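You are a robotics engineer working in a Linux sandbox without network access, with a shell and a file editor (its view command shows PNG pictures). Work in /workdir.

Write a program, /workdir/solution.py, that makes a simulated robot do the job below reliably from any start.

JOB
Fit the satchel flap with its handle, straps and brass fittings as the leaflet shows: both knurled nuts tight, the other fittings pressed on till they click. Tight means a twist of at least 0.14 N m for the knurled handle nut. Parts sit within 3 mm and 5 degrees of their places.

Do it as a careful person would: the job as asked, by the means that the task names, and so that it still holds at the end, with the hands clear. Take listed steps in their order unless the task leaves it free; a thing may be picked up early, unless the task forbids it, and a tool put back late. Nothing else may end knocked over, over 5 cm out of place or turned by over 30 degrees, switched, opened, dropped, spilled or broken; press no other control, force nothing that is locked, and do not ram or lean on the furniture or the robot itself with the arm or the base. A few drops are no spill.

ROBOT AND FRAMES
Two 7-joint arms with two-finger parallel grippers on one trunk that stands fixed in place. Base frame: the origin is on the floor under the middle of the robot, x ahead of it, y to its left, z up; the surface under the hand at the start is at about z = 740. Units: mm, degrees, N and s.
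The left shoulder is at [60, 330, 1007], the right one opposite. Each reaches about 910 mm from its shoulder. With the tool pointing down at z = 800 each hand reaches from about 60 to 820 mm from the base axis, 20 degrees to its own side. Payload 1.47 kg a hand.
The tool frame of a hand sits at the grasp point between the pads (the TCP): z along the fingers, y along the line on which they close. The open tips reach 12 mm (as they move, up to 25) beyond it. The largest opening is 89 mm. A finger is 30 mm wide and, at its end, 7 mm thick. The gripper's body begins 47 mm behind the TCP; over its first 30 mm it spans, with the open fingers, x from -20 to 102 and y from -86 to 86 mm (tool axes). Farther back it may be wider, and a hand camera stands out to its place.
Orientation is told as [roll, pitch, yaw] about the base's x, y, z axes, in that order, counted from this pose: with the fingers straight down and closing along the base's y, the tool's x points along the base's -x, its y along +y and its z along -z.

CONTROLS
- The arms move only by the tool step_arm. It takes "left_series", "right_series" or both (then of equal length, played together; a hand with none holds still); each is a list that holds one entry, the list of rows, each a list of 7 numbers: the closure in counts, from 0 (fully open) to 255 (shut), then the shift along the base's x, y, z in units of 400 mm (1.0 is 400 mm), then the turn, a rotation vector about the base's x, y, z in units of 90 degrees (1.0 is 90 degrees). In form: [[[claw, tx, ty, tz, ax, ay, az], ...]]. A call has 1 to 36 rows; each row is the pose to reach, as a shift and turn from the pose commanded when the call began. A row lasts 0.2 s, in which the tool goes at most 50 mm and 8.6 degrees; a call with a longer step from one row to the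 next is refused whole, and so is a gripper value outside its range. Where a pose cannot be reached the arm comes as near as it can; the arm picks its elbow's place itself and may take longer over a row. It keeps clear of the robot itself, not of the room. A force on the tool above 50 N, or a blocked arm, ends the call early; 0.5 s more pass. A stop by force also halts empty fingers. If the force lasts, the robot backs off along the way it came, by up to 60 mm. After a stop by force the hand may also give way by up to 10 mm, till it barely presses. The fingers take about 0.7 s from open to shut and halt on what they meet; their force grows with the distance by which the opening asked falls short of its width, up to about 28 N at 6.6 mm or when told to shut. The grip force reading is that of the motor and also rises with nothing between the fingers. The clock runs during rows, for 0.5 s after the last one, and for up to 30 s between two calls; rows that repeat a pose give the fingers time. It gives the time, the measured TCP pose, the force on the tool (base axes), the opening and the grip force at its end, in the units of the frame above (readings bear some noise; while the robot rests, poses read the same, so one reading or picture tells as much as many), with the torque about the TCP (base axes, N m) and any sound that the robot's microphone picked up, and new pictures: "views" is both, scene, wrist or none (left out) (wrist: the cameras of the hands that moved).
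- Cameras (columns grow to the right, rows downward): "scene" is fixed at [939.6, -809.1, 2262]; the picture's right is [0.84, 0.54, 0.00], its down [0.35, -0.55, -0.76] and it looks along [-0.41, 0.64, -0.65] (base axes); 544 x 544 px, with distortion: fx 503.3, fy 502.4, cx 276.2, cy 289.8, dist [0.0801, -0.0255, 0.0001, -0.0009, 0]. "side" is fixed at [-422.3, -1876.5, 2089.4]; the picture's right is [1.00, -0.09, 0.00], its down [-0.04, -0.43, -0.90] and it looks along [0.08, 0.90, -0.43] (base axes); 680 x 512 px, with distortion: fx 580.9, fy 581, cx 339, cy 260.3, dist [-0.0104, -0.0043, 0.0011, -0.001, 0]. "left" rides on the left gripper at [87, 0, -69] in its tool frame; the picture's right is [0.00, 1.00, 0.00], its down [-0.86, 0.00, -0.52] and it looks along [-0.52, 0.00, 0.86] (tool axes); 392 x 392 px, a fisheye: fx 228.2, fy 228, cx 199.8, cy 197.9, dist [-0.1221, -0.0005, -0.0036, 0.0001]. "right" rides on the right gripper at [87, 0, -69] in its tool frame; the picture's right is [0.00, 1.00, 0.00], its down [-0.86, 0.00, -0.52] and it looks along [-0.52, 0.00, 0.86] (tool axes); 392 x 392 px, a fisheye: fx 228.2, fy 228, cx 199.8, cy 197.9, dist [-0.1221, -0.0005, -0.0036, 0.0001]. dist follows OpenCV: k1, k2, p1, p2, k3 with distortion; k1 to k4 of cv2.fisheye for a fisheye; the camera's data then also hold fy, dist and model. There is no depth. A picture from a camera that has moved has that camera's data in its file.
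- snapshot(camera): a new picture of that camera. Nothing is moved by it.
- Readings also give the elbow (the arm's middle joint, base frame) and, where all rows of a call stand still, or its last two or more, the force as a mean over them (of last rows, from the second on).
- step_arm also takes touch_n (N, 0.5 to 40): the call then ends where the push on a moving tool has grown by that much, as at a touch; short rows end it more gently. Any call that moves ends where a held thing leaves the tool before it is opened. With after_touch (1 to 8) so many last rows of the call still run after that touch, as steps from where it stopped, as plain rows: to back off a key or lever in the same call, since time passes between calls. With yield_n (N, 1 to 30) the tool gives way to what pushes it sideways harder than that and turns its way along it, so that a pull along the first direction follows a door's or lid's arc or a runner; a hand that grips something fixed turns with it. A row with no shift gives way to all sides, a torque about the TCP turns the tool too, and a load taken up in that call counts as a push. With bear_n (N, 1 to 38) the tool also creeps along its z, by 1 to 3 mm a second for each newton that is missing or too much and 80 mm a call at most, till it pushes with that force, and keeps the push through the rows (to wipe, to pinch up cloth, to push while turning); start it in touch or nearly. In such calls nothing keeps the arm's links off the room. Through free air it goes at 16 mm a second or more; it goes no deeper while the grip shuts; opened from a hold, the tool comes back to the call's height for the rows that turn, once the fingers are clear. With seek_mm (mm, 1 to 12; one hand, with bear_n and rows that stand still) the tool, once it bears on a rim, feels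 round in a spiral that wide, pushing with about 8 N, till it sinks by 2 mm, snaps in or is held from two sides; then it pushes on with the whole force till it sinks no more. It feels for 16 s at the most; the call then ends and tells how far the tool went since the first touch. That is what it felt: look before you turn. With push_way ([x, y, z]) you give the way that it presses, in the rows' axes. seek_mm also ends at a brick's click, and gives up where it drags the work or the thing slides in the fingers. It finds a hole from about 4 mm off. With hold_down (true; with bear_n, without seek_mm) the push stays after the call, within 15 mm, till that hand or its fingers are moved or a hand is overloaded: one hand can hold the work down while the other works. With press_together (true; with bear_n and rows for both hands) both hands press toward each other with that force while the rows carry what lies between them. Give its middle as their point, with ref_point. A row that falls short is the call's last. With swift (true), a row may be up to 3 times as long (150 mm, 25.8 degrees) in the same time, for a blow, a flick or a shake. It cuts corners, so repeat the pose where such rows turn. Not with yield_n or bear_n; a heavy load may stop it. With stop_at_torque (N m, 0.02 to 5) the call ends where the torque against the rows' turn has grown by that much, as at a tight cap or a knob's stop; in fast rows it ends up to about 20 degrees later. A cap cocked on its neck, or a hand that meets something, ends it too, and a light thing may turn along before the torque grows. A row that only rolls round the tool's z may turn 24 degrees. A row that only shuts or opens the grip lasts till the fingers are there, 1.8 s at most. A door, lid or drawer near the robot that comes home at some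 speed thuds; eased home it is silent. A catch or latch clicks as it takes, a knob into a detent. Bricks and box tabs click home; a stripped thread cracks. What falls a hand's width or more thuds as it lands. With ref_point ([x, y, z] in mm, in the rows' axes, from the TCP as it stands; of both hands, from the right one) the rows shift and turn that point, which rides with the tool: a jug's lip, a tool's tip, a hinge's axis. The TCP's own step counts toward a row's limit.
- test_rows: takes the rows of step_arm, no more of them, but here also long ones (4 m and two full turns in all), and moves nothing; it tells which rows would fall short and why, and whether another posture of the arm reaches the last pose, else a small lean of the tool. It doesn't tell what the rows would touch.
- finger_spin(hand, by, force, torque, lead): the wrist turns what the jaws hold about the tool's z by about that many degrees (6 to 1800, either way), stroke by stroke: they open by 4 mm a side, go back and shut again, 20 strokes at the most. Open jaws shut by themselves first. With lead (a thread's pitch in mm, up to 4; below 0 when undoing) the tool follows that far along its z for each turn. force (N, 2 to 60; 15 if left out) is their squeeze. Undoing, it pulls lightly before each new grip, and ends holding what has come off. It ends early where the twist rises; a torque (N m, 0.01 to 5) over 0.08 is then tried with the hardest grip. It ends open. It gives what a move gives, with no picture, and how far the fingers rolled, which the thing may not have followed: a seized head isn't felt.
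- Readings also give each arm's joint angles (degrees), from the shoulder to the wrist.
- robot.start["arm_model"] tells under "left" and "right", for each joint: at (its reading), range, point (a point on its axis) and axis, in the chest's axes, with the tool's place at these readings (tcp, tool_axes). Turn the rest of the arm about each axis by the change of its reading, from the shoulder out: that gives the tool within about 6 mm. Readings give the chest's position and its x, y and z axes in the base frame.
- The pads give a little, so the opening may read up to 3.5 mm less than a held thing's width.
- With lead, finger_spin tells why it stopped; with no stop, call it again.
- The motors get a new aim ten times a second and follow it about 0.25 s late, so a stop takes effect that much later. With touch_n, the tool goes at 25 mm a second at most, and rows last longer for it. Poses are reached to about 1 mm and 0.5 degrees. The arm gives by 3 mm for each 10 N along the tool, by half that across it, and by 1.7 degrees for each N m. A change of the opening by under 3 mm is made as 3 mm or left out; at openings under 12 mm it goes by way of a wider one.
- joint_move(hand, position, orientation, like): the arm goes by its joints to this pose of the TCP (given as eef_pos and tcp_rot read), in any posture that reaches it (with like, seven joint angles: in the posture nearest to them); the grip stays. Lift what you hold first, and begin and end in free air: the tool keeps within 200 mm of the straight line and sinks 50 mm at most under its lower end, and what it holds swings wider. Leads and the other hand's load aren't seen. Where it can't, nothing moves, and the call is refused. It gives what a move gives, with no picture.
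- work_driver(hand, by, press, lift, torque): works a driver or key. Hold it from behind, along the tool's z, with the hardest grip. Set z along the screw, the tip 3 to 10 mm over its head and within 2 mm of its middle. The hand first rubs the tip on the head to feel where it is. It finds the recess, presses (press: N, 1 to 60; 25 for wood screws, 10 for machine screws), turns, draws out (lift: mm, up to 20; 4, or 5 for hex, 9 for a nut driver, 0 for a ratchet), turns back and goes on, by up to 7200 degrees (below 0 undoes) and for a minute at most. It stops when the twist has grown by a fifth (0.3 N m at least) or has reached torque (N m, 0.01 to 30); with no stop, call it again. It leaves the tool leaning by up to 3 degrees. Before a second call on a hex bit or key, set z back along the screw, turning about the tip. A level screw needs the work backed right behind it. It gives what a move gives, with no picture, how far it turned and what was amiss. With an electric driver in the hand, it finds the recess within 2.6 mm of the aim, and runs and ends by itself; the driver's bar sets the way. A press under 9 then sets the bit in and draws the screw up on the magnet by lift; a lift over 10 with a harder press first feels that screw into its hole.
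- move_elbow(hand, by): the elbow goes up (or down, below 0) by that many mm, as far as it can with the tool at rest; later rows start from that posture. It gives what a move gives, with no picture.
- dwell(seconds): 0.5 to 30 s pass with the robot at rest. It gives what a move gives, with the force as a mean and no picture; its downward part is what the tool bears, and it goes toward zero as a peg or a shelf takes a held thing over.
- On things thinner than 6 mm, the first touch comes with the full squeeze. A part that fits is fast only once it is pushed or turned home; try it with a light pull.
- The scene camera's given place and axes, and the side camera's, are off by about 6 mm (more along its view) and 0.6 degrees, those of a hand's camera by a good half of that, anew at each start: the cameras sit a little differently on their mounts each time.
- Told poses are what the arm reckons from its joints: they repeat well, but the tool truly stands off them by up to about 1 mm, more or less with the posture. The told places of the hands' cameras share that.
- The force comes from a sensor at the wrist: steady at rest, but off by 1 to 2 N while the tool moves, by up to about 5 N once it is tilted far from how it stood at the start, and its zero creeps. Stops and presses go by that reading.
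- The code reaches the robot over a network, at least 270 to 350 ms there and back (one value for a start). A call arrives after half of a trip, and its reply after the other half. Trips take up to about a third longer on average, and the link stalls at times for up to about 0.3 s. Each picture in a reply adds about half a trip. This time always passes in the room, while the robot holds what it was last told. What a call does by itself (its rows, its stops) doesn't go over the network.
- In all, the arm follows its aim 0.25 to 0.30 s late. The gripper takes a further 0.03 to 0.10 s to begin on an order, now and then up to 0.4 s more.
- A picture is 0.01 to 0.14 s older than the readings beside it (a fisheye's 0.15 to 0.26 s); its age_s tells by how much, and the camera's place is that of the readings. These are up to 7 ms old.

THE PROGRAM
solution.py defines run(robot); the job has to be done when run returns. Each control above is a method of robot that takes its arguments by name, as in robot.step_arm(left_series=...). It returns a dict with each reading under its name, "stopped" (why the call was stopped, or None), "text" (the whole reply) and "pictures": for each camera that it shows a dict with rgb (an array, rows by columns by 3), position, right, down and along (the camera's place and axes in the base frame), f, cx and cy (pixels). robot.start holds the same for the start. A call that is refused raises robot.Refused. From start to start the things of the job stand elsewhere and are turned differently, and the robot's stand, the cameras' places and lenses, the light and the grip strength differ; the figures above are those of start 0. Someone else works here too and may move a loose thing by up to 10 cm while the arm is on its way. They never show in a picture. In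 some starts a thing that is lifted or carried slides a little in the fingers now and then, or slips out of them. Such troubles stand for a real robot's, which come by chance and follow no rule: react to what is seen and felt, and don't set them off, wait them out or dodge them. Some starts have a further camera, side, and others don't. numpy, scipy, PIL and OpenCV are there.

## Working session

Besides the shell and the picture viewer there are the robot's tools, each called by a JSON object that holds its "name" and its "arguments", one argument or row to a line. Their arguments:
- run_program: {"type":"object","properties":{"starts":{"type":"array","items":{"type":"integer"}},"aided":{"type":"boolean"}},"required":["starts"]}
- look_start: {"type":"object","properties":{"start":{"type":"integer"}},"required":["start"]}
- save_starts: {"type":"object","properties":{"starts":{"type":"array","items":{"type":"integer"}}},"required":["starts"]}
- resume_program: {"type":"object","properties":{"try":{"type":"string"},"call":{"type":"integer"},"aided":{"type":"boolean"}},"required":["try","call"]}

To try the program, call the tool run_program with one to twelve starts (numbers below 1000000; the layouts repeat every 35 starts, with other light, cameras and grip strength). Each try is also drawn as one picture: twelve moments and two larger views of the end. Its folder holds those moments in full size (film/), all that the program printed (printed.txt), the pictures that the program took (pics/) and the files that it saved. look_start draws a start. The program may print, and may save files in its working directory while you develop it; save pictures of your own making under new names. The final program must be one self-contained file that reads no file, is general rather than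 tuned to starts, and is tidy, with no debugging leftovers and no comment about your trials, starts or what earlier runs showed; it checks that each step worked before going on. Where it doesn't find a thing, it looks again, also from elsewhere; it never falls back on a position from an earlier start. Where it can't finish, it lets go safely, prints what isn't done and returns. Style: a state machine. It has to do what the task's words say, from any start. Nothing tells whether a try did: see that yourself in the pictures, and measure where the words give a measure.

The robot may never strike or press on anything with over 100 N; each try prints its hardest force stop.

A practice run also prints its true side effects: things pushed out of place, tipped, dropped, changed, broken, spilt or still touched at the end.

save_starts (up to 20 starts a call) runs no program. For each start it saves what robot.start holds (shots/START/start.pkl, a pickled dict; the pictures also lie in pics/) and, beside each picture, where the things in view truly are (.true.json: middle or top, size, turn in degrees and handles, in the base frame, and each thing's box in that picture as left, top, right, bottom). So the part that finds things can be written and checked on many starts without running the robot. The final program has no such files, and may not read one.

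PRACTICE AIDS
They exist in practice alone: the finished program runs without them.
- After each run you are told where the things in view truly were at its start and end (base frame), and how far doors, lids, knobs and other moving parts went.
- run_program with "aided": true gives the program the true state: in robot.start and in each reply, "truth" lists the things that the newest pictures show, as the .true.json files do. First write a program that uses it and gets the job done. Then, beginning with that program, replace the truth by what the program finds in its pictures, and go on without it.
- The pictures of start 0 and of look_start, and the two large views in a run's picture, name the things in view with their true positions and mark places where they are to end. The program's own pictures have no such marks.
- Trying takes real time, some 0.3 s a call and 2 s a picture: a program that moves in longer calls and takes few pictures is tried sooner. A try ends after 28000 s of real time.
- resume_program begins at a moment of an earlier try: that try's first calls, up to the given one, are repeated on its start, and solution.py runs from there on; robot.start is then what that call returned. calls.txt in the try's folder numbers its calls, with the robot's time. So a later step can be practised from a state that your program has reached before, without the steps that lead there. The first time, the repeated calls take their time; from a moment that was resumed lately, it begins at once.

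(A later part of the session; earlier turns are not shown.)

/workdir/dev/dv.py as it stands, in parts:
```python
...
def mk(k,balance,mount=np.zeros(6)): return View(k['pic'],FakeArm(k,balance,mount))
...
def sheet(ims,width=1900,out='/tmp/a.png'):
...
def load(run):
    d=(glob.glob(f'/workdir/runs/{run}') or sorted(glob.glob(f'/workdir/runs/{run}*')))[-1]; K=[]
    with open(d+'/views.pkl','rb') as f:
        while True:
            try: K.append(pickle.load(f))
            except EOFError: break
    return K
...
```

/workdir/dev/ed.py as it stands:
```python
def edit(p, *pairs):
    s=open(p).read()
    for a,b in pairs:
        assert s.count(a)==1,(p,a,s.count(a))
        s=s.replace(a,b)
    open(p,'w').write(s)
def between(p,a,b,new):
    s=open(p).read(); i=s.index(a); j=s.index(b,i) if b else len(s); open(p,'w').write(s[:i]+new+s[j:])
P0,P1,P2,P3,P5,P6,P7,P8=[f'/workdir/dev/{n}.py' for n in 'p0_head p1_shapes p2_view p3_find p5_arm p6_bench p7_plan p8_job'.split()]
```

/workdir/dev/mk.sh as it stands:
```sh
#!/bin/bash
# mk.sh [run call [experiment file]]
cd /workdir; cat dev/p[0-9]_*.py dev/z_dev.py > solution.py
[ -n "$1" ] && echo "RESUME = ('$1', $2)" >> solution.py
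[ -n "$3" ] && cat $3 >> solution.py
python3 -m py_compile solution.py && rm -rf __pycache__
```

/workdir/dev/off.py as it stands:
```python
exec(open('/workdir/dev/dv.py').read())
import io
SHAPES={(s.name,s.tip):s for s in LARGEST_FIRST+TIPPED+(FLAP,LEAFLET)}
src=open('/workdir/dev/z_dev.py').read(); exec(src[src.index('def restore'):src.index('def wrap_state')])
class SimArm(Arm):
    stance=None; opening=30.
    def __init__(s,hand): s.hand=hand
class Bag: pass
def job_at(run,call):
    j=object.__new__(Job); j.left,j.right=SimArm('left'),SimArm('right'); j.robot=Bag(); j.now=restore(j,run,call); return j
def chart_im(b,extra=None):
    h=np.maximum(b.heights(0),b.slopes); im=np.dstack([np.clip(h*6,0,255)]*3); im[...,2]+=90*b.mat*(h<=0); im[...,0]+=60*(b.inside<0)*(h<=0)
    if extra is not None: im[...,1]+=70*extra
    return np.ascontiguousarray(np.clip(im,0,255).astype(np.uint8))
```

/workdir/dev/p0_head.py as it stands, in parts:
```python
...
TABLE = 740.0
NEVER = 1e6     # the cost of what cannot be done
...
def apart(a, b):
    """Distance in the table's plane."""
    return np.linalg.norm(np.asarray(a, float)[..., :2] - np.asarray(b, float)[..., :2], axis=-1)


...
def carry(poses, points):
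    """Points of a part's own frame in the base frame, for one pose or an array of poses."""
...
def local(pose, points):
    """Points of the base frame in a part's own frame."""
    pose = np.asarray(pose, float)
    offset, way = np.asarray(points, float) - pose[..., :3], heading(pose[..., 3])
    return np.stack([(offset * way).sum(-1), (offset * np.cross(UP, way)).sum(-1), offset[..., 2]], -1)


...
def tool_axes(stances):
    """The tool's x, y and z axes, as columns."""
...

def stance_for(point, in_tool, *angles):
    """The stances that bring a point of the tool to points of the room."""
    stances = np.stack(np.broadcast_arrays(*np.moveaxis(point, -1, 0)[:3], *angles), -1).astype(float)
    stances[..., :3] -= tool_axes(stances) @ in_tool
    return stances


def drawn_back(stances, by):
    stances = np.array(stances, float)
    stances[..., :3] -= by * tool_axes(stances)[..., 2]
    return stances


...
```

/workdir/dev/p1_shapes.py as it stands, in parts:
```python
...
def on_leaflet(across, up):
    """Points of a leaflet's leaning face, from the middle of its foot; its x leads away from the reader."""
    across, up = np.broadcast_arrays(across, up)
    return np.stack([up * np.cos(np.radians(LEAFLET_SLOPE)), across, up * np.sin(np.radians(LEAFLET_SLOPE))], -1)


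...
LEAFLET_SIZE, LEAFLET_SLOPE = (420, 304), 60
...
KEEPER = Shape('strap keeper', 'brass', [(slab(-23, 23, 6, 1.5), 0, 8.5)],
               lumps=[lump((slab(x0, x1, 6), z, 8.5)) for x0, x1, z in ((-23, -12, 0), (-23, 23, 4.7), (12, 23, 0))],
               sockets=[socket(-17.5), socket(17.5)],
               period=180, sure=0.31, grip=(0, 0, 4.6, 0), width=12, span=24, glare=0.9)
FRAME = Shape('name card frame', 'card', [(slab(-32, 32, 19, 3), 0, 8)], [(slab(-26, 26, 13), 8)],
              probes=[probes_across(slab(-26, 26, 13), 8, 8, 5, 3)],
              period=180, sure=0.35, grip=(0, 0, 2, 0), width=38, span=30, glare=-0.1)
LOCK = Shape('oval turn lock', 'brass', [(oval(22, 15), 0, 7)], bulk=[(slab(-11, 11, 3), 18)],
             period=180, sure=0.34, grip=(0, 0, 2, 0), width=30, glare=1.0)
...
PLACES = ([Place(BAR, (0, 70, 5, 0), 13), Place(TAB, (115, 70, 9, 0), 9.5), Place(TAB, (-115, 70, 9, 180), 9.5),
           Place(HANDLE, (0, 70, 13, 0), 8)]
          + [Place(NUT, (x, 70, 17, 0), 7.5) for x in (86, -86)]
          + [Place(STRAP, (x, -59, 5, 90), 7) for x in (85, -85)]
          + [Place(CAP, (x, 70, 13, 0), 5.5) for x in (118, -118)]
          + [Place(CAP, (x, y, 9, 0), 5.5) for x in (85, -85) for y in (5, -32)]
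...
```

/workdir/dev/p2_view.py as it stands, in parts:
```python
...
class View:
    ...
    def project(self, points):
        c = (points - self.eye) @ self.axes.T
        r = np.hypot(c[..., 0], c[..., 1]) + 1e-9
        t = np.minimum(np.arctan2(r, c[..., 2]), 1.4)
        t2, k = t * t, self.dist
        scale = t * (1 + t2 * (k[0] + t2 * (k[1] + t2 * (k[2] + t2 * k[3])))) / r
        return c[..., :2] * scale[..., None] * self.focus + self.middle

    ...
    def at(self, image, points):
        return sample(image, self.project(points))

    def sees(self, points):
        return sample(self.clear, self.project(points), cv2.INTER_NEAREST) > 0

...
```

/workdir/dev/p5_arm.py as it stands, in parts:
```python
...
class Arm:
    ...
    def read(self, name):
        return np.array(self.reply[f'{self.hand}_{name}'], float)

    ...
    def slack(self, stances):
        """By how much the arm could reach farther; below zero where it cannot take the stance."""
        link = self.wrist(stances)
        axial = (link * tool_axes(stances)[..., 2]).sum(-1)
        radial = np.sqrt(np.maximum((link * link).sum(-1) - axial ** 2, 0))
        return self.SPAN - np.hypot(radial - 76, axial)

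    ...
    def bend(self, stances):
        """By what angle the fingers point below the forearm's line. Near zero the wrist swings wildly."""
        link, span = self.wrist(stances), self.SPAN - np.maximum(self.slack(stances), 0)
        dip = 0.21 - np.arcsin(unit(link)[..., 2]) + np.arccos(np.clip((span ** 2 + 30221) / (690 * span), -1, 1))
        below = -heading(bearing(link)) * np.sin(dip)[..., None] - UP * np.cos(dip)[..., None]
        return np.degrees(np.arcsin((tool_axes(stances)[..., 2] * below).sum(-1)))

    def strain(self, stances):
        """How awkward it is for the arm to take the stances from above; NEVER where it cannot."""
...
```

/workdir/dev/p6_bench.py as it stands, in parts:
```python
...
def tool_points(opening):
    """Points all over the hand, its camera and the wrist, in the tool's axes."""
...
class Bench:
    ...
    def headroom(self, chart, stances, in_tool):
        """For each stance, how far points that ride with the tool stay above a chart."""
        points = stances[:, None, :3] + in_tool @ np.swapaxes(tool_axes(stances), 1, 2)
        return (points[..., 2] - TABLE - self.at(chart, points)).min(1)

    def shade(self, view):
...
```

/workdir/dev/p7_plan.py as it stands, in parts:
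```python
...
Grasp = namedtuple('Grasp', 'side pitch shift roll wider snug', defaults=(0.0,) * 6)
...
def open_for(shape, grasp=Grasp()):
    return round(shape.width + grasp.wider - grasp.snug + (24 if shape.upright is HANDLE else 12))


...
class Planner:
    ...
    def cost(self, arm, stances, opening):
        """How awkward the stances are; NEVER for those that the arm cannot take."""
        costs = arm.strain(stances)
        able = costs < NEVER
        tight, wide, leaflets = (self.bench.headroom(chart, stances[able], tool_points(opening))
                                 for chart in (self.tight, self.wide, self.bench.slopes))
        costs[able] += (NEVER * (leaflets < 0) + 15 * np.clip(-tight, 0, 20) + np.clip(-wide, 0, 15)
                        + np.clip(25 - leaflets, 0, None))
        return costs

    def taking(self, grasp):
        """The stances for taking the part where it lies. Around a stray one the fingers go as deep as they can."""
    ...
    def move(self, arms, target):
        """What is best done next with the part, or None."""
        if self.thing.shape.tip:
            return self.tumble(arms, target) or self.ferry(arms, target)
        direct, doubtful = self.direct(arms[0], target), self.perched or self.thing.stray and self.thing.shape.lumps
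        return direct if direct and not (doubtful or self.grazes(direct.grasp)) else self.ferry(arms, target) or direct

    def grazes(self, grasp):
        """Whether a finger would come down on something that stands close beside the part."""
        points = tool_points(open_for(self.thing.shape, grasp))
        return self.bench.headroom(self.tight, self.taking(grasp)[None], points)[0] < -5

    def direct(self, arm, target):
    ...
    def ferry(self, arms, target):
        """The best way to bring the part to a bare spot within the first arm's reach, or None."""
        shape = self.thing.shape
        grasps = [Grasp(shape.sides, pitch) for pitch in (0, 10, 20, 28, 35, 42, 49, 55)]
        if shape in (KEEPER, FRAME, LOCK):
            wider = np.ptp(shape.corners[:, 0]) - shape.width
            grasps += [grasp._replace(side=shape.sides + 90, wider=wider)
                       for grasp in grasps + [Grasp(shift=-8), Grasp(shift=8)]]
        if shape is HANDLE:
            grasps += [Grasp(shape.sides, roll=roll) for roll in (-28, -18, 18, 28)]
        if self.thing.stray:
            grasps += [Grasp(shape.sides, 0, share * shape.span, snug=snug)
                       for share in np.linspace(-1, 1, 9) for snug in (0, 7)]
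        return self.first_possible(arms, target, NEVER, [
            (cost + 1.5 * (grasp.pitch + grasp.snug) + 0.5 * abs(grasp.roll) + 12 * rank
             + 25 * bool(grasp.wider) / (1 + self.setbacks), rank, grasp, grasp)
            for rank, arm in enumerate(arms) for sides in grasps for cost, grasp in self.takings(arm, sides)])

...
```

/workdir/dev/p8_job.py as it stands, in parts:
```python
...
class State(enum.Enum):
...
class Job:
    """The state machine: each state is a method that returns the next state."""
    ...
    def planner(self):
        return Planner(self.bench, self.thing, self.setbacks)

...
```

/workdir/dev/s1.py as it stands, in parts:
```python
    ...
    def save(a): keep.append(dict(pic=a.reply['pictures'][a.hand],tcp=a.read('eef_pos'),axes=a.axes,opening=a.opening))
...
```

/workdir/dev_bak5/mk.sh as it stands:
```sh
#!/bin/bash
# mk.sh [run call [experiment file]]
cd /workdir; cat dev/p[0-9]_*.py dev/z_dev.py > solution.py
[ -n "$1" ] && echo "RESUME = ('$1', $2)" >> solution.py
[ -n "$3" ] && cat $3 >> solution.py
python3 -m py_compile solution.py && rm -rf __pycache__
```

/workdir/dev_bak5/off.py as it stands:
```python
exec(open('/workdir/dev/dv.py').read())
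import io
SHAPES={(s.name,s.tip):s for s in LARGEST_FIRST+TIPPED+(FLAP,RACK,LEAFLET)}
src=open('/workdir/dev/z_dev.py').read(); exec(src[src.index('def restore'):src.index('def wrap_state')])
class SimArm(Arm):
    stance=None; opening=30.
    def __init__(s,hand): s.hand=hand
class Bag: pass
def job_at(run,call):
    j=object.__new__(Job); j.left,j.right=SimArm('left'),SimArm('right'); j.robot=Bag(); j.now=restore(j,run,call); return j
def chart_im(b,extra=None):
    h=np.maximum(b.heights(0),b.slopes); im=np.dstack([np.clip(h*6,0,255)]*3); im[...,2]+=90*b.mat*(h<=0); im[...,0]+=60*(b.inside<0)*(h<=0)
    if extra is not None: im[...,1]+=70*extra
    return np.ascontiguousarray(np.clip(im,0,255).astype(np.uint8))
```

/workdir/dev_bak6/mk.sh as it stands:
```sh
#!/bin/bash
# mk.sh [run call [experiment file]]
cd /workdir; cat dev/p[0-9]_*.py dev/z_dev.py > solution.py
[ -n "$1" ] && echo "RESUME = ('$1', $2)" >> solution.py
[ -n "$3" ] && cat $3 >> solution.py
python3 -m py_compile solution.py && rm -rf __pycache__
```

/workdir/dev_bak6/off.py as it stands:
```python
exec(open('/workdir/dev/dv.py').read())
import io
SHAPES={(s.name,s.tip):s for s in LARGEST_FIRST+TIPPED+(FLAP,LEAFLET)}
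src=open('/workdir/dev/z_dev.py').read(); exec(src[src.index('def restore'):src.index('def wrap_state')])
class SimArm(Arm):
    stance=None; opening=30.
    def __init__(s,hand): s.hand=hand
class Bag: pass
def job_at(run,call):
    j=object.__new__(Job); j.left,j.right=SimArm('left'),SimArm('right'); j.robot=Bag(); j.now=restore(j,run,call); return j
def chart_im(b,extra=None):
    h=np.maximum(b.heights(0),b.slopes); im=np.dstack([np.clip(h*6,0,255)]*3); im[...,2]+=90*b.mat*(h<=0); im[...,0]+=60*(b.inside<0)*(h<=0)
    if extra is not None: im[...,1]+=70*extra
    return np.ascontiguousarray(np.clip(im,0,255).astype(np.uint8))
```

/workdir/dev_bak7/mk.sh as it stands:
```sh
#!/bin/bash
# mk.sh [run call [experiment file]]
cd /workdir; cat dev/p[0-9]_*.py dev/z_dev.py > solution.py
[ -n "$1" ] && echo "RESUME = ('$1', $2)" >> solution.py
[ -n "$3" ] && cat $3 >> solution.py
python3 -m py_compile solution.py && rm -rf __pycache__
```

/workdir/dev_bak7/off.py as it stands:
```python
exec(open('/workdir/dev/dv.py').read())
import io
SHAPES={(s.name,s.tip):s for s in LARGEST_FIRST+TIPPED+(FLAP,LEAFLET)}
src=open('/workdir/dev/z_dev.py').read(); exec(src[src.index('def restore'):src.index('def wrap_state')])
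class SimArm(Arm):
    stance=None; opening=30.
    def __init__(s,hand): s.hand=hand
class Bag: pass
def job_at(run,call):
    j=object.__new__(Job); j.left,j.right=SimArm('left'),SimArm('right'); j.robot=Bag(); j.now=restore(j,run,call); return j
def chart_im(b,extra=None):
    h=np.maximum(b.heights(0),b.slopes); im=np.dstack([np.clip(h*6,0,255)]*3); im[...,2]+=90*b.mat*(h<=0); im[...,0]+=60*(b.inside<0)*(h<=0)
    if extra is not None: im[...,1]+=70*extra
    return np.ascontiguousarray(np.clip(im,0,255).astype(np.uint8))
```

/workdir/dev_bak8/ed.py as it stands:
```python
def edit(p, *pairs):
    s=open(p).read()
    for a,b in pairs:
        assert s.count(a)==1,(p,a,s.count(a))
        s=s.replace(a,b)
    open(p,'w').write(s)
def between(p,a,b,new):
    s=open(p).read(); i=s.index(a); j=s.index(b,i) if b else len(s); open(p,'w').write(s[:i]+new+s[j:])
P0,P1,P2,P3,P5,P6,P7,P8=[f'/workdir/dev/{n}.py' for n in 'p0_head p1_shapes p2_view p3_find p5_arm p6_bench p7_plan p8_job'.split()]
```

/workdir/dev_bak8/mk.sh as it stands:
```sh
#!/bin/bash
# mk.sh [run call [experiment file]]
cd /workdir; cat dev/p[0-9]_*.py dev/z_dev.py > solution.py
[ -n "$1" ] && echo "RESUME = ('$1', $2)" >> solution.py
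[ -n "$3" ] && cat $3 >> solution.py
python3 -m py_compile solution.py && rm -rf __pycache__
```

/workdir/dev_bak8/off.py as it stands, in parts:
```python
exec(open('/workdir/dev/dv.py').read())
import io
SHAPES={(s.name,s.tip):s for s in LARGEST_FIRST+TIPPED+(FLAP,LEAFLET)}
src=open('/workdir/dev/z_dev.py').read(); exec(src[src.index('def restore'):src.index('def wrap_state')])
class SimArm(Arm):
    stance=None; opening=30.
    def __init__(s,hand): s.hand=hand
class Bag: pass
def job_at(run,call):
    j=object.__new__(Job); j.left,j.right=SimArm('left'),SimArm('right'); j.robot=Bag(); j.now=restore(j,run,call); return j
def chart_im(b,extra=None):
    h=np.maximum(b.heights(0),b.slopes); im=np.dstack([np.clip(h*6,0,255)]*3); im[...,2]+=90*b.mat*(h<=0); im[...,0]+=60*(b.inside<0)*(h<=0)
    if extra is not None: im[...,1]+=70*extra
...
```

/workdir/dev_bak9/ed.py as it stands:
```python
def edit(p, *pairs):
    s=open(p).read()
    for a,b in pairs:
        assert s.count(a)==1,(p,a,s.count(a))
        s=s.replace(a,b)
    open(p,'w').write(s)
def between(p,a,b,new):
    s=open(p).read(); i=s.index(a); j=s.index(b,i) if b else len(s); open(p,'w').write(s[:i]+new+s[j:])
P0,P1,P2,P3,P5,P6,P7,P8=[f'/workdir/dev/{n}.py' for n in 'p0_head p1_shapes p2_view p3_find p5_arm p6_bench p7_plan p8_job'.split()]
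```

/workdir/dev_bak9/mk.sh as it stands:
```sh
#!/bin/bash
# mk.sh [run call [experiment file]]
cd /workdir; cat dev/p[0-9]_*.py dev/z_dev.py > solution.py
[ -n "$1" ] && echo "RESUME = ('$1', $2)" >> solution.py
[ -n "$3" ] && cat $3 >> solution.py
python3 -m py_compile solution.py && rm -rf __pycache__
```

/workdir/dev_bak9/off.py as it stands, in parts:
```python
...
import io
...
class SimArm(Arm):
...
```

View /workdir/runs/061_start32/film.png

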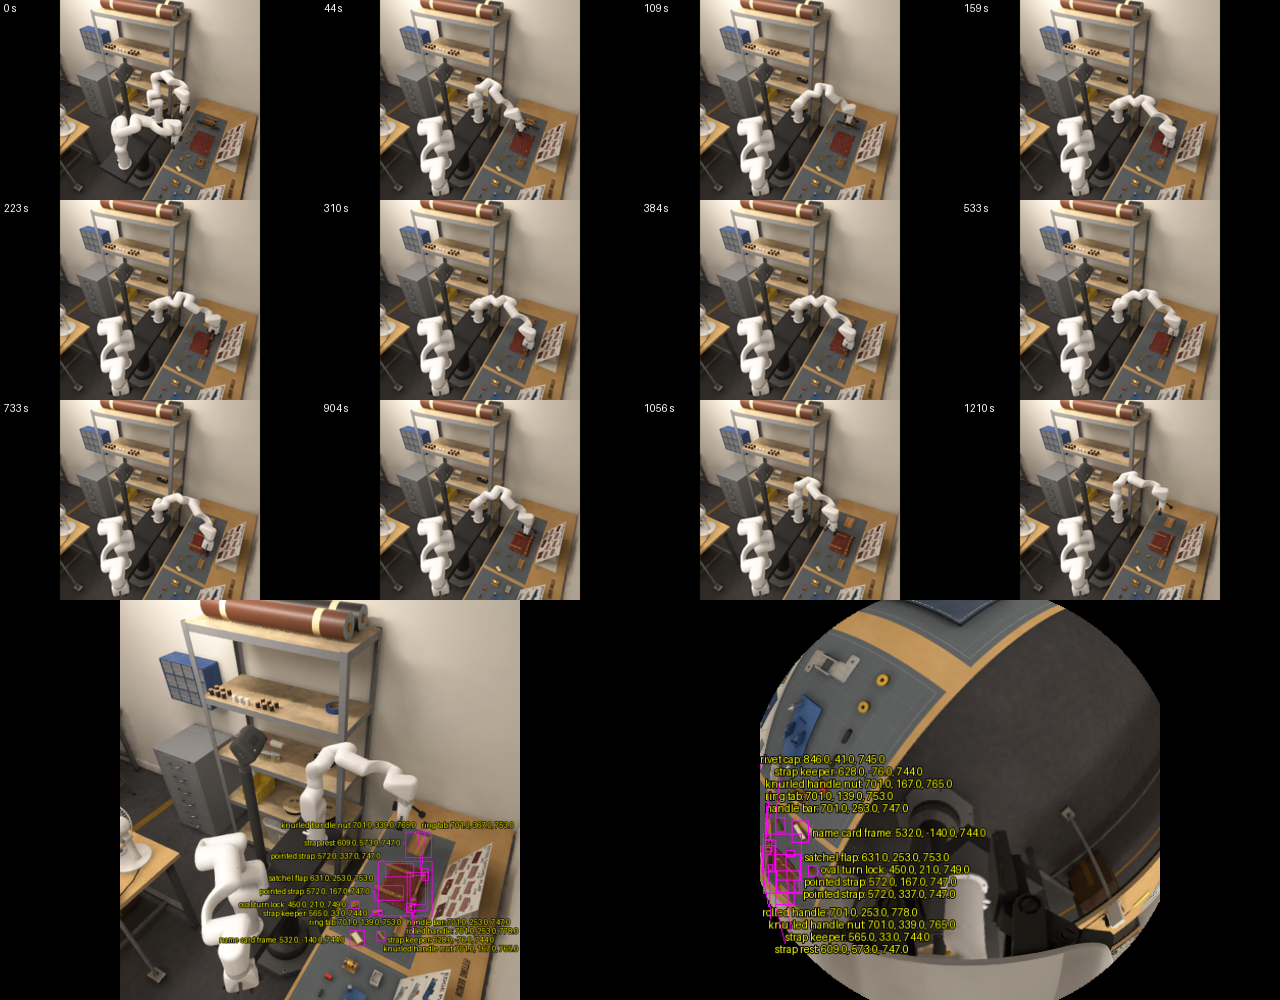

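{"name": "run_program", "arguments": {
  "starts": [32]
}}

```text
start 32: the program ran to its end; ended at 61 s after 20 calls; force stops 0; side effects: none; picture: runs/062_start32/film.png
truly, at the start (base frame, mm): satchel flap middle [630.0, 253.0, 753.0], turned -89.0 degrees; handle bar middle [609.0, 513.0, 756.0], turned 0.0 degrees; pointed strap middle [610.0, 573.0, 756.0], turned -90.0 degrees; pointed strap middle [611.0, 633.0, 756.0], turned -90.0 degrees; ring tab middle [697.0, 49.0, 758.0], turned 0.0 degrees; ring tab middle [697.0, -11.0, 758.0], turned 0.0 degrees; rolled handle middle [466.0, 380.0, 765.0], turned 92.0 degrees; knurled handle nut middle [482.0, 174.0, 748.0], turned -49.0 degrees; strap keeper middle [628.0, -76.0, 744.0], turned -30.0 degrees; knurled handle nut middle [850.0, -171.0, 748.0], turned -74.0 degrees; strap keeper middle [565.0, 33.0, 744.0], turned -140.0 degrees; rivet cap middle [485.0, 38.0, 745.0], turned -165.0 degrees; rivet cap middle [488.0, 109.0, 745.0], turned -7.0 degrees; rivet cap middle [513.0, -79.0, 745.0], turned 120.0 degrees; oval turn lock middle [513.0, -28.0, 749.0], turned -100.0 degrees; name card frame middle [532.0, -140.0, 744.0], turned -31.0 degrees
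truly, at the end (base frame, mm): satchel flap middle [630.0, 253.0, 753.0], turned -89.0 degrees; handle bar middle [609.0, 513.0, 756.0], turned 0.0 degrees; pointed strap middle [610.0, 573.0, 756.0], turned -90.0 degrees; pointed strap middle [611.0, 633.0, 756.0], turned -90.0 degrees; ring tab middle [697.0, 49.0, 758.0], turned 0.0 degrees; ring tab middle [697.0, -11.0, 758.0], turned 0.0 degrees; rolled handle middle [466.0, 380.0, 765.0], turned 92.0 degrees; knurled handle nut middle [482.0, 174.0, 748.0], turned -49.0 degrees; strap keeper middle [628.0, -76.0, 744.0], turned -30.0 degrees; strap keeper middle [565.0, 33.0, 744.0], turned -140.0 degrees; rivet cap middle [846.0, 41.0, 745.0], turned 53.0 degrees; rivet cap middle [488.0, 109.0, 745.0], turned -7.0 degrees; rivet cap middle [768.0, -22.0, 745.0], turned -121.0 degrees; rivet cap middle [513.0, -79.0, 745.0], turned 120.0 degrees; rivet cap middle [766.0, 83.0, 745.0], turned -107.0 degrees; oval turn lock middle [513.0, -28.0, 749.0], turned -100.0 degrees
```

```bash
cd /workdir; cat > /tmp/g3.py <<'E'
exec(open('/workdir/dev/off.py').read())
j=job_at('062_start32',20); b=j.bench
print(b.leaflets,b.flap)
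th=min(b.loose,key=lambda t:apart(t.pose,(846,41))); print(th.shape.name,th.pose)
j.thing=th; j.todo=PLACES[13:]
b.fitted=PLACES[:13]; b.loose=[t for t in b.loose if t is th or t.shape in (KEEPER,FRAME,LOCK)]
p=j.planner()
for arm in (j.left,j.right):
    for pitch in (0,10,20,28,35,42,49,55,62,70):
        g=Grasp(np.arange(0,360,15.),pitch); st=p.taking(g)
        s=arm.strain(st); c=p.cost(arm,st,26); lf=b.headroom(b.slopes,st,tool_points(26))
        k=np.argmax(np.minimum(arm.slack(st)-3,arm.slack(drawn_back(st,60))))
        print(arm.hand,pitch,'best slack',arm.slack(st)[k].round(),'bend',arm.bend(st)[k].round(),'leaf',lf[k].round(),'able',[(int(a),int(x),int(l)) for a,x,l in zip(st[:,3],s,lf) if x<NEVER], c.min())
print(p.move((j.left,j.right),j.target))
im=chart_im(b); c=np.rint((th.pose[:2]-b.low)/2).astype(int); cv2.circle(im,(int(c[1]),int(c[0])),4,(255,0,0),-1)
Image.fromarray(cv2.resize(im[::-1,::-1],None,fx=2,fy=2)).save('/tmp/a.png')
E
python3 /tmp/g3.py
```

```text
[array([ 776.91, -431.45,  740.  ,    0.  ]), array([807.91, 284.55, 740.  ,   2.  ])] [630.91 252.55 740.   271.47]
rivet cap [847.07  43.1  740.     0.  ]
left 0 best slack -119.0 bend 78.0 leaf -86.0 able [] 1000000.0
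left 10 best slack -81.0 bend 68.0 leaf -101.0 able [] 1000000.0
left 20 best slack -42.0 bend 58.0 leaf -97.0 able [] 1000000.0
left 28 best slack -13.0 bend 49.0 leaf -87.0 able [] 1000000.0
left 35 best slack 7.0 bend 32.0 leaf -81.0 able [(330, 8, -84), (345, 7, -81)] 1000000.0
left 42 best slack 24.0 bend 17.0 leaf -76.0 able [(0, 0, -66), (315, 3, -88), (330, 4, -80), (345, 5, -76)] 1000000.0
left 49 best slack 35.0 bend 5.0 leaf -71.0 able [(0, 15, -57), (15, 8, -77), (315, 12, -87), (330, 19, -76), (345, 20, -71)] 1000000.0
left 55 best slack 40.0 bend -5.0 leaf -71.0 able [(0, 26, -53), (15, 14, -68), (300, 15, -101), (315, 23, -88), (330, 30, -76), (345, 31, -71)] 1000000.0
left 62 best slack 43.0 bend -14.0 leaf -74.0 able [] 1000000.0
left 70 best slack 44.0 bend -21.0 leaf -47.0 able [] 1000000.0
right 0 best slack -152.0 bend 78.0 leaf -86.0 able [] 1000000.0
right 10 best slack -114.0 bend 68.0 leaf -141.0 able [] 1000000.0
right 20 best slack -75.0 bend 58.0 leaf -103.0 able [] 1000000.0
right 28 best slack -47.0 bend 49.0 leaf -86.0 able [] 1000000.0
right 35 best slack -26.0 bend 40.0 leaf -79.0 able [] 1000000.0
right 42 best slack -9.0 bend 32.0 leaf -76.0 able [] 1000000.0
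right 49 best slack 2.0 bend 18.0 leaf -70.0 able [] 1000000.0
right 55 best slack 8.0 bend 6.0 leaf -61.0 able [(15, 25, -68), (30, 25, -61)] 1000000.0
right 62 best slack 11.0 bend -4.0 leaf -66.0 able [] 1000000.0
right 70 best slack 12.0 bend -13.0 leaf -37.0 able [] 1000000.0
None
```

View /tmp/a.png

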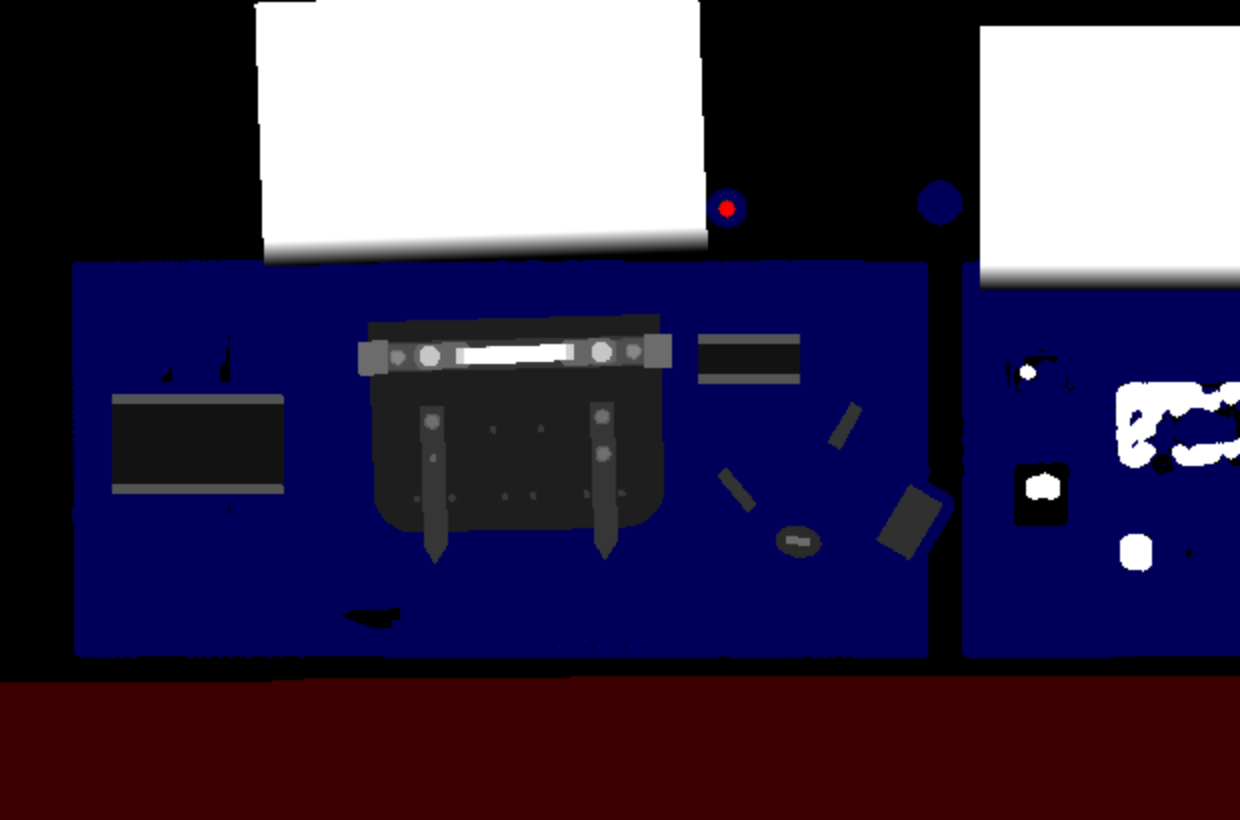

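{"name": "save_starts", "arguments": {
  "starts": [20,21,22,23,24,25,26,27,28,29,30,31,32,33,34]
}}

```text
shots/20: start.pkl, pics/000_scene.true.json, pics/000_right.true.json, pics/000_left.true.json, pics/000_side.true.json
shots/21: start.pkl, pics/000_scene.true.json, pics/000_right.true.json, pics/000_left.true.json, pics/000_side.true.json
shots/22: start.pkl, pics/000_scene.true.json, pics/000_right.true.json, pics/000_left.true.json, pics/000_side.true.json
shots/23: start.pkl, pics/000_scene.true.json, pics/000_right.true.json, pics/000_left.true.json, pics/000_side.true.json
shots/24: start.pkl, pics/000_scene.true.json, pics/000_right.true.json, pics/000_left.true.json, pics/000_side.true.json
shots/25: start.pkl, pics/000_scene.true.json, pics/000_right.true.json, pics/000_left.true.json, pics/000_side.true.json
shots/26: start.pkl, pics/000_scene.true.json, pics/000_right.true.json, pics/000_left.true.json, pics/000_side.true.json
shots/27: start.pkl, pics/000_scene.true.json, pics/000_right.true.json, pics/000_left.true.json, pics/000_side.true.json
shots/28: start.pkl, pics/000_scene.true.json, pics/000_right.true.json, pics/000_left.true.json, pics/000_side.true.json
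shots/29: start.pkl, pics/000_scene.true.json, pics/000_right.true.json, pics/000_left.true.json, pics/000_side.true.json
shots/30: start.pkl, pics/000_scene.true.json, pics/000_right.true.json, pics/000_left.true.json, pics/000_side.true.json
shots/31: start.pkl, pics/000_scene.true.json, pics/000_right.true.json, pics/000_left.true.json, pics/000_side.true.json
shots/32: start.pkl, pics/000_scene.true.json, pics/000_right.true.json, pics/000_left.true.json, pics/000_side.true.json
shots/33: start.pkl, pics/000_scene.true.json, pics/000_right.true.json, pics/000_left.true.json, pics/000_side.true.json
shots/34: start.pkl, pics/000_scene.true.json, pics/000_right.true.json, pics/000_left.true.json, pics/000_side.true.json
```

```bash
cd /workdir; ls shots shots/32 shots/32/pics; python3 - <<'E'
import json,glob
for f in glob.glob('/workdir/shots/32/pics/*scene*.true.json'):
    d=json.load(open(f)); T=d if isinstance(d,list) else d.get('things') or d
    for t in T:
        if 'leaf' in t['name'] or 'stand' in t['name']: print(t)
    print([t['name'] for t in T])
E
```

```text
shots:
0
1
10
11
12
13
14
15
16
17
18
19
2
20
21
22
23
24
25
26
27
28
29
3
30
31
32
33
34
4
5
6
7
8
9

shots/32:
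pics
start.pkl

shots/32/pics:
000_left.json
000_left.png
000_left.true.json
000_right.json
000_right.png
000_right.true.json
000_scene.json
000_scene.png
000_scene.true.json
000_side.json
000_side.png
000_side.true.json
['satchel flap', 'handle bar', 'pointed strap', 'pointed strap', 'ring tab', 'ring tab', 'rolled handle', 'knurled handle nut', 'strap keeper', 'knurled handle nut', 'strap keeper', 'rivet cap', 'rivet cap', 'rivet cap', 'oval turn lock', 'name card frame']
```

```bash
cd /workdir; cat dev/lay.py | head -30; python3 - <<'E'
import json,glob
for s in range(35):
    L={}
    for f in glob.glob(f'/workdir/shots/{s}/pics/*.true.json'):
        d=json.load(open(f)); T=d if isinstance(d,list) else d.get('things') or d
        for t in T:
            if 'leaf' in t['name']: L[t['name']]=t
    for t in L.values(): print(s,{k:v for k,v in t.items() if k!='box'})
E
```

```text
exec(open('/workdir/dev/dv.py').read())
def things(s):
    out={}
    for f in glob.glob(f'/workdir/shots/{s}/pics/*.true.json'):
        d=json.load(open(f)); d=d if isinstance(d,list) else d.get('things',d)
        for t in d:
            out[(t['name'],tuple(t['centre']))]=t
    return list(out.values())
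if __name__=='__main__':
  for s in range(20):
    T=things(s); S=np.array([60,330]);SR=np.array([60,-330])
    f=[t for t in T if 'flap' in t['name']][0]; fp=(*f['centre'][:2],740,f['yaw'])
    d=np.linalg.norm(carry(fp,[[118,70,0],[-118,70,0],[85,-72,0],[-85,-72,0]])[:,:2]-S,axis=1)
    far=[]
    for t in T:
        c=np.array(t['centre'][:2]); dl=np.linalg.norm(c-S); dr=np.linalg.norm(c-SR)
        if min(dl,dr)>700 and 'flap' not in t['name']: far.append(f"{t['name'].split()[-1]}({c[0]:.0f},{c[1]:.0f},{t['yaw']:.0f})L{dl:.0f}R{dr:.0f}")
    yaws=[(t['name'].split()[-1],int(t['yaw'])) for t in T if t['name'].split()[-1] in('strap','tab','handle')]
    print(s,len(T),fp[:2],fp[3],'post',d.max().round(),sorted(set(yaws)),' '.join(far))
```

```bash
cd /workdir; cat > /tmp/g4.py <<'E'
exec(open('/workdir/dev/off.py').read())
def first(run,n=20):
    K=[]
    with open(f'/workdir/runs/{run}/views.pkl','rb') as f:
        try:
            while len(K)<n: K.append(pickle.load(f))
        except EOFError: pass
    return K
j=job_at('059_start25',20); print(j.bench.leaflets, [carry(l,(120,0,0)) for l in j.bench.leaflets])
run='062_start32'; j=job_at(run,20); K=first(run); ims=[]
for k in K:
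    v=mk(k,j.left.balance,j.left.mount)
    if not v.sees(np.array([[847,43,740.]]))[0]: continue
    im=cv2.resize(np.clip(v.rgb,0,255).astype(np.uint8),None,fx=6,fy=6,interpolation=cv2.INTER_CUBIC)
    for l in j.bench.leaflets:
        up=np.linspace(0,304,30); ac=np.linspace(-210,210,40)
        for P in (on_leaflet(-210,up),on_leaflet(210,up),on_leaflet(ac,0.)):
            uv=(v.project(carry(l,P))+.5)*6-.5
            for u in uv: cv2.circle(im,(int(u[0]),int(u[1])),2,(0,255,0),-1)
    c=((v.project(np.array([847,60,760.])))*6).astype(int); c=np.clip(c,230,392*6-230)
    ims.append(im[c[1]-230:c[1]+230,c[0]-230:c[0]+230])
sheet(ims)
E
python3 /tmp/g4.py
```

```text
[array([ 775.67, -430.6 ,  740.  ,    0.  ]), array([825.67, 218.4 , 740.  ,  -2.  ])] [array([ 895.67, -430.6 ,  740.  ]), array([945.6 , 214.21, 740.  ])]
```

View /tmp/a.png

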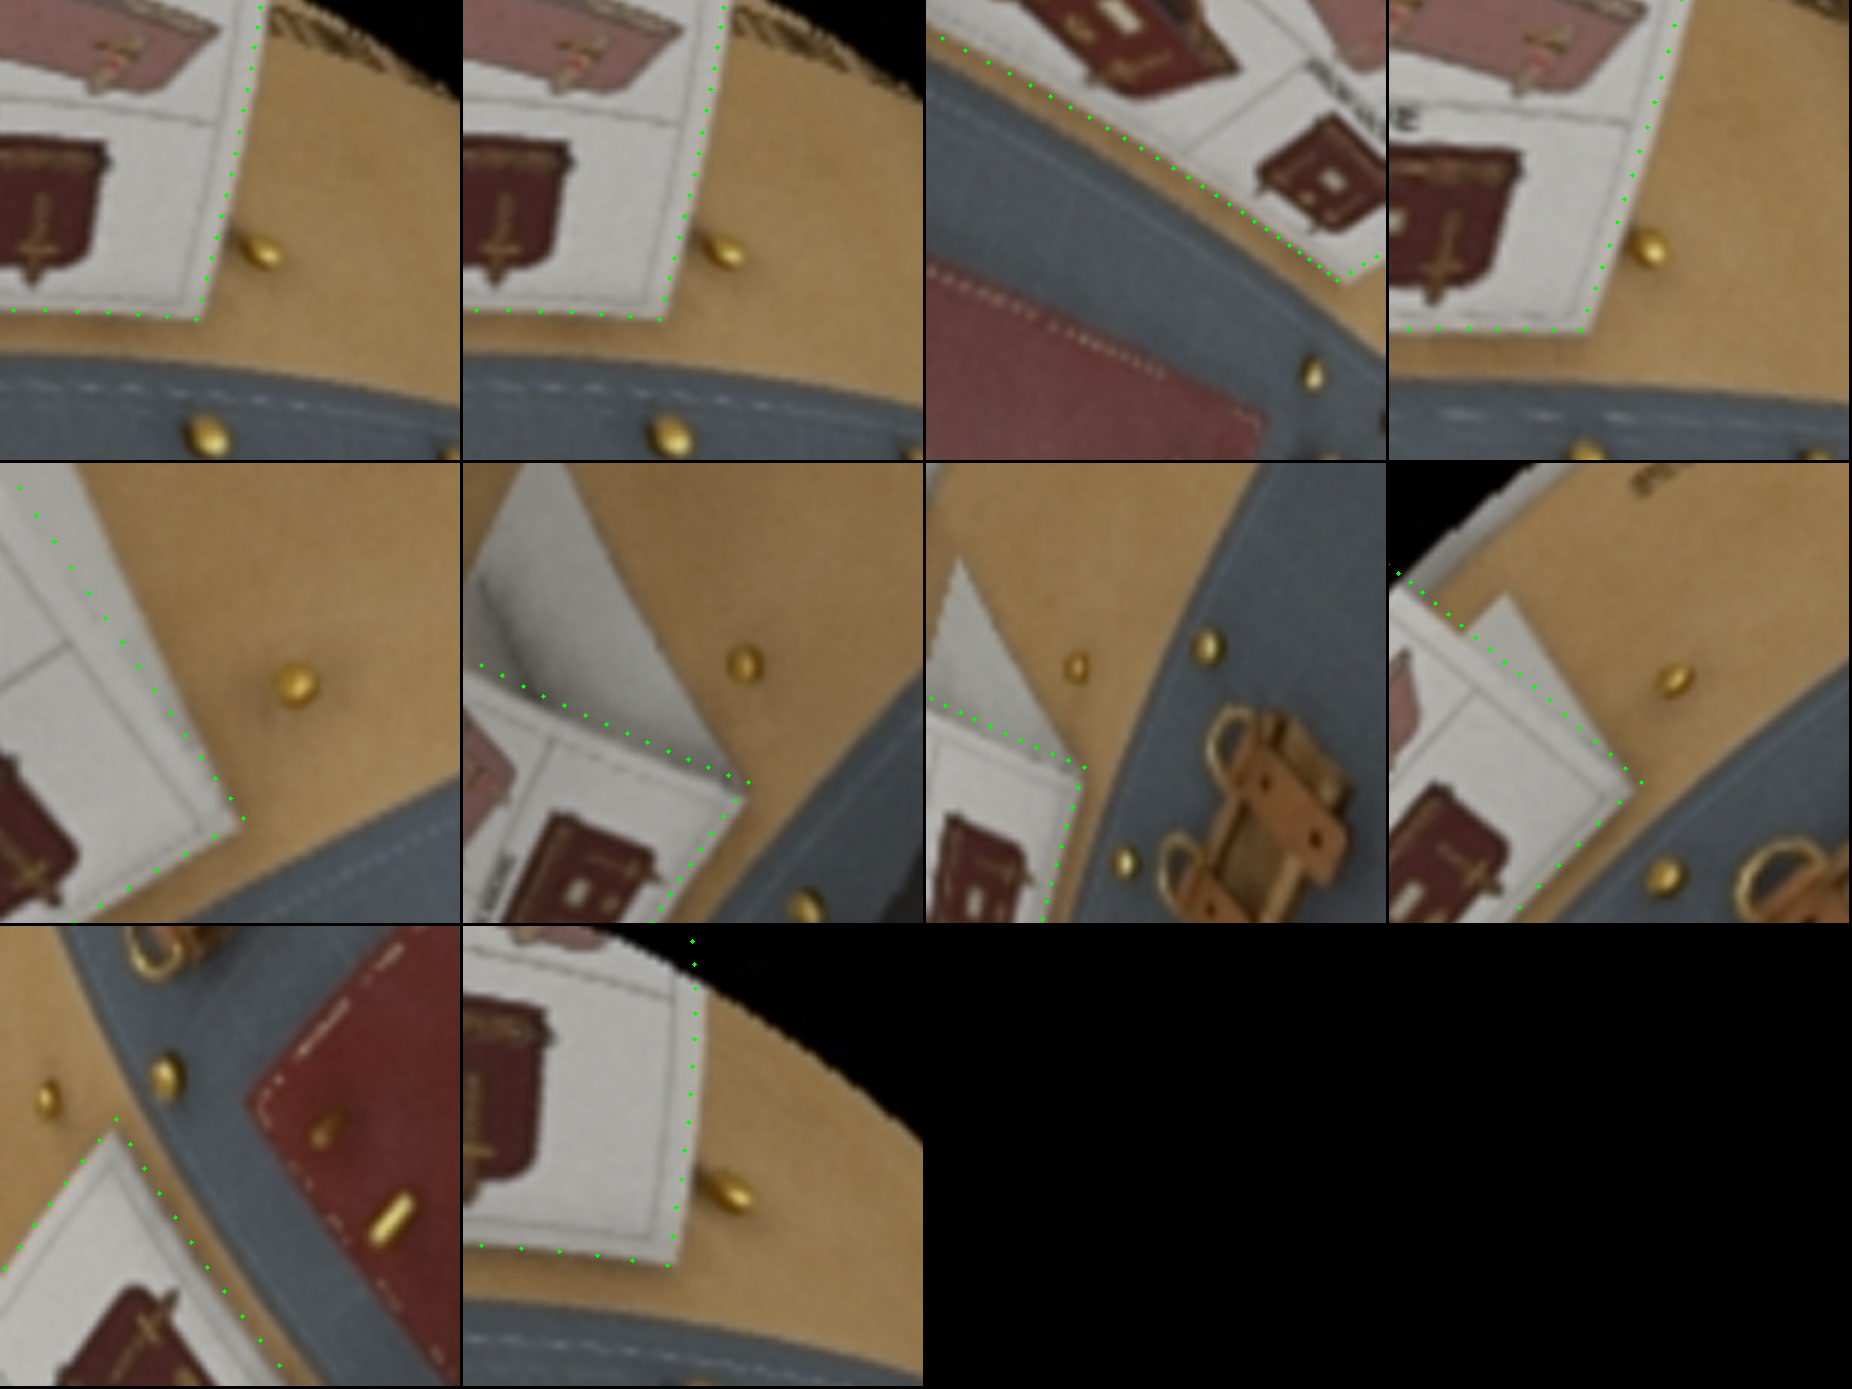

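```bash
cd /workdir; python3 - <<'E'
exec(open('/workdir/dev/ed.py').read())
edit(P6,("""        points = stances[:, None, :3] + in_tool @ np.swapaxes(tool_axes(stances), 1, 2)
        return (points[..., 2] - TABLE - self.at(chart, points)).min(1)
""","""        points = riding(stances, in_tool)
        return (points[..., 2] - TABLE - self.at(chart, points)).min(1)

    def leaflet_gap(self, stances, in_tool):
        \"\"\"For each stance, how far points that ride with the tool stay before the leaflets' faces, or beside them.\"\"\"
        inner = np.array([local(leaflet, riding(stances, in_tool)) for leaflet in self.leaflets])
        before = inner @ np.cross(on_leaflet(0, 1), (0, 1, 0))
        return np.maximum(before, np.abs(inner[..., 1]) - LEAFLET_SIZE[0] / 2).min((0, 2))
"""))
edit(P0,("""def stance_for(""","""def riding(stances, in_tool):
    \"\"\"Points of the tool's own frame in the base frame, for each of the stances.\"\"\"
    return stances[:, None, :3] + in_tool @ np.swapaxes(tool_axes(stances), 1, 2)


def stance_for("""))
edit(P7,("""        \"\"\"How awkward the stances are; NEVER for those that the arm cannot take.\"\"\"
""","""        \"\"\"How awkward the stances are; NEVER for those that the arm cannot take.
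        One that comes within a leaflet's margin is a last resort.\"\"\"
"""),
("""        costs[able] += (NEVER * (leaflets < 0) + 15 * np.clip(-tight, 0, 20) + np.clip(-wide, 0, 15)
                        + np.clip(25 - leaflets, 0, None))
        return costs
""","""        costs[able] += 15 * np.clip(-tight, 0, 20) + np.clip(-wide, 0, 15) + np.clip(25 - leaflets, 0, 25)
        near = np.flatnonzero(able)[leaflets < 0]
        if len(near):
            gap = self.bench.leaflet_gap(stances[near], tool_points(opening))
            costs[near] += np.where(gap < 4, NEVER, 100 + 20 * np.clip(12 - gap, 0, None))
        return costs
"""),
("""        points = tool_points(open_for(self.thing.shape, grasp))
        return self.bench.headroom(self.tight, self.taking(grasp)[None], points)[0] < -5
""","""        chart, points = np.maximum(self.tight, self.bench.slopes), tool_points(open_for(self.thing.shape, grasp))
        return self.bench.headroom(chart, self.taking(grasp)[None], points)[0] < -5
"""),
("""        grasps = [Grasp(shape.sides, pitch) for pitch in (0, 10, 20, 28, 35, 42, 49, 55)]
""","""        grasps = [Grasp(shape.sides, pitch, snug=snug) for pitch in (0, 10, 20, 28, 35, 42, 49, 55) for snug in (0, 5)]
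"""))
E
cat > /tmp/g3.py <<'E'
exec(open('/workdir/dev/off.py').read())
j=job_at('062_start32',20); b=j.bench
print(np.cross(on_leaflet(0, 1), (0, 1, 0)))
th=min(b.loose,key=lambda t:apart(t.pose,(846,41))); print(th.shape.name,th.pose)
j.thing=th; j.todo=PLACES[13:]
b.fitted=PLACES[:13]; b.loose=[t for t in b.loose if t is th or t.shape in (KEEPER,FRAME,LOCK)]
p=j.planner()
for arm in (j.left,j.right):
  for op in (26,21):
    for pitch in (35,42,49,55):
        g=Grasp(np.arange(0,360,15.),pitch); st=p.taking(g)
        s=arm.strain(st); c=p.cost(arm,st,op); lf=b.leaflet_gap(st,tool_points(op))
        print(arm.hand,op,pitch,'able',[(int(a),int(x),round(float(l),1)) for a,x,l in zip(st[:,3],s,lf) if x<NEVER], c.min())
t=time.time(); print(p.move((j.left,j.right),j.target), time.time()-t)
E
python3 /tmp/g3.py
```

```text
[-0.87  0.    0.5 ]
rivet cap [847.07  43.1  740.     0.  ]
left 26 35 able [(330, 8, -16.5), (345, 7, -13.4)] 1000000.0
left 26 42 able [(0, 0, 2.8), (315, 3, -25.0), (330, 4, -16.3), (345, 5, -8.7)] 1000000.0
left 26 49 able [(0, 15, 3.9), (15, 8, 3.3), (315, 12, -25.5), (330, 19, -15.5), (345, 20, -4.3)] 1000000.0
left 26 55 able [(0, 26, 3.9), (15, 14, 4.0), (300, 15, -30.5), (315, 23, -26.3), (330, 30, -12.7), (345, 31, -1.1)] 1000000.0
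left 21 35 able [(330, 8, -15.5), (345, 7, -12.9)] 1000000.0
left 21 42 able [(0, 0, 2.7), (315, 3, -23.5), (330, 4, -15.3), (345, 5, -8.2)] 1000000.0
left 21 49 able [(0, 15, 6.4), (15, 8, 5.7), (315, 12, -24.1), (330, 19, -13.9), (345, 20, -3.8)] 252.79987949837783
left 21 55 able [(0, 26, 6.3), (15, 14, 6.4), (300, 15, -28.6), (315, 23, -24.9), (330, 30, -11.7), (345, 31, -0.4)] 252.36836155303672
right 26 35 able [] 1000000.0
right 26 42 able [] 1000000.0
right 26 49 able [] 1000000.0
right 26 55 able [(15, 25, 4.0), (30, 25, 4.9)] 291.92008699793956
right 21 35 able [] 1000000.0
right 21 42 able [] 1000000.0
right 21 49 able [] 1000000.0
right 21 55 able [(15, 25, 6.4), (30, 25, 7.1)] 249.05460265629853
Move(cost=np.float64(333.79987949837783), arm=<__main__.SimArm object at 0x7f3466bf4590>, grasp=Grasp(side=np.float64(0.0), pitch=49, shift=0.0, roll=0.0, wider=0.0, snug=5), goal=array([628.15,  21.02, 740.  ,  40.  ]), ferry=Grasp(side=np.float64(0.0), pitch=49, shift=0.0, roll=0.0, wider=0.0, snug=5)) 0.5592160224914551
```

```bash
cd /workdir; cat > dev/x_far.py <<'E'

def experiment(j):
    j.todo = PLACES[13:14]
    j.thing = min(j.bench.loose, key=lambda t: apart(t.pose, (846, 41)))
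    j.prepare = lambda: State.APPROACH
    Job.align = lambda self: State.FINISH
    j.run()
E
dev/mk.sh 062_start32 20 dev/x_far.py
```

```text
(no output)
```

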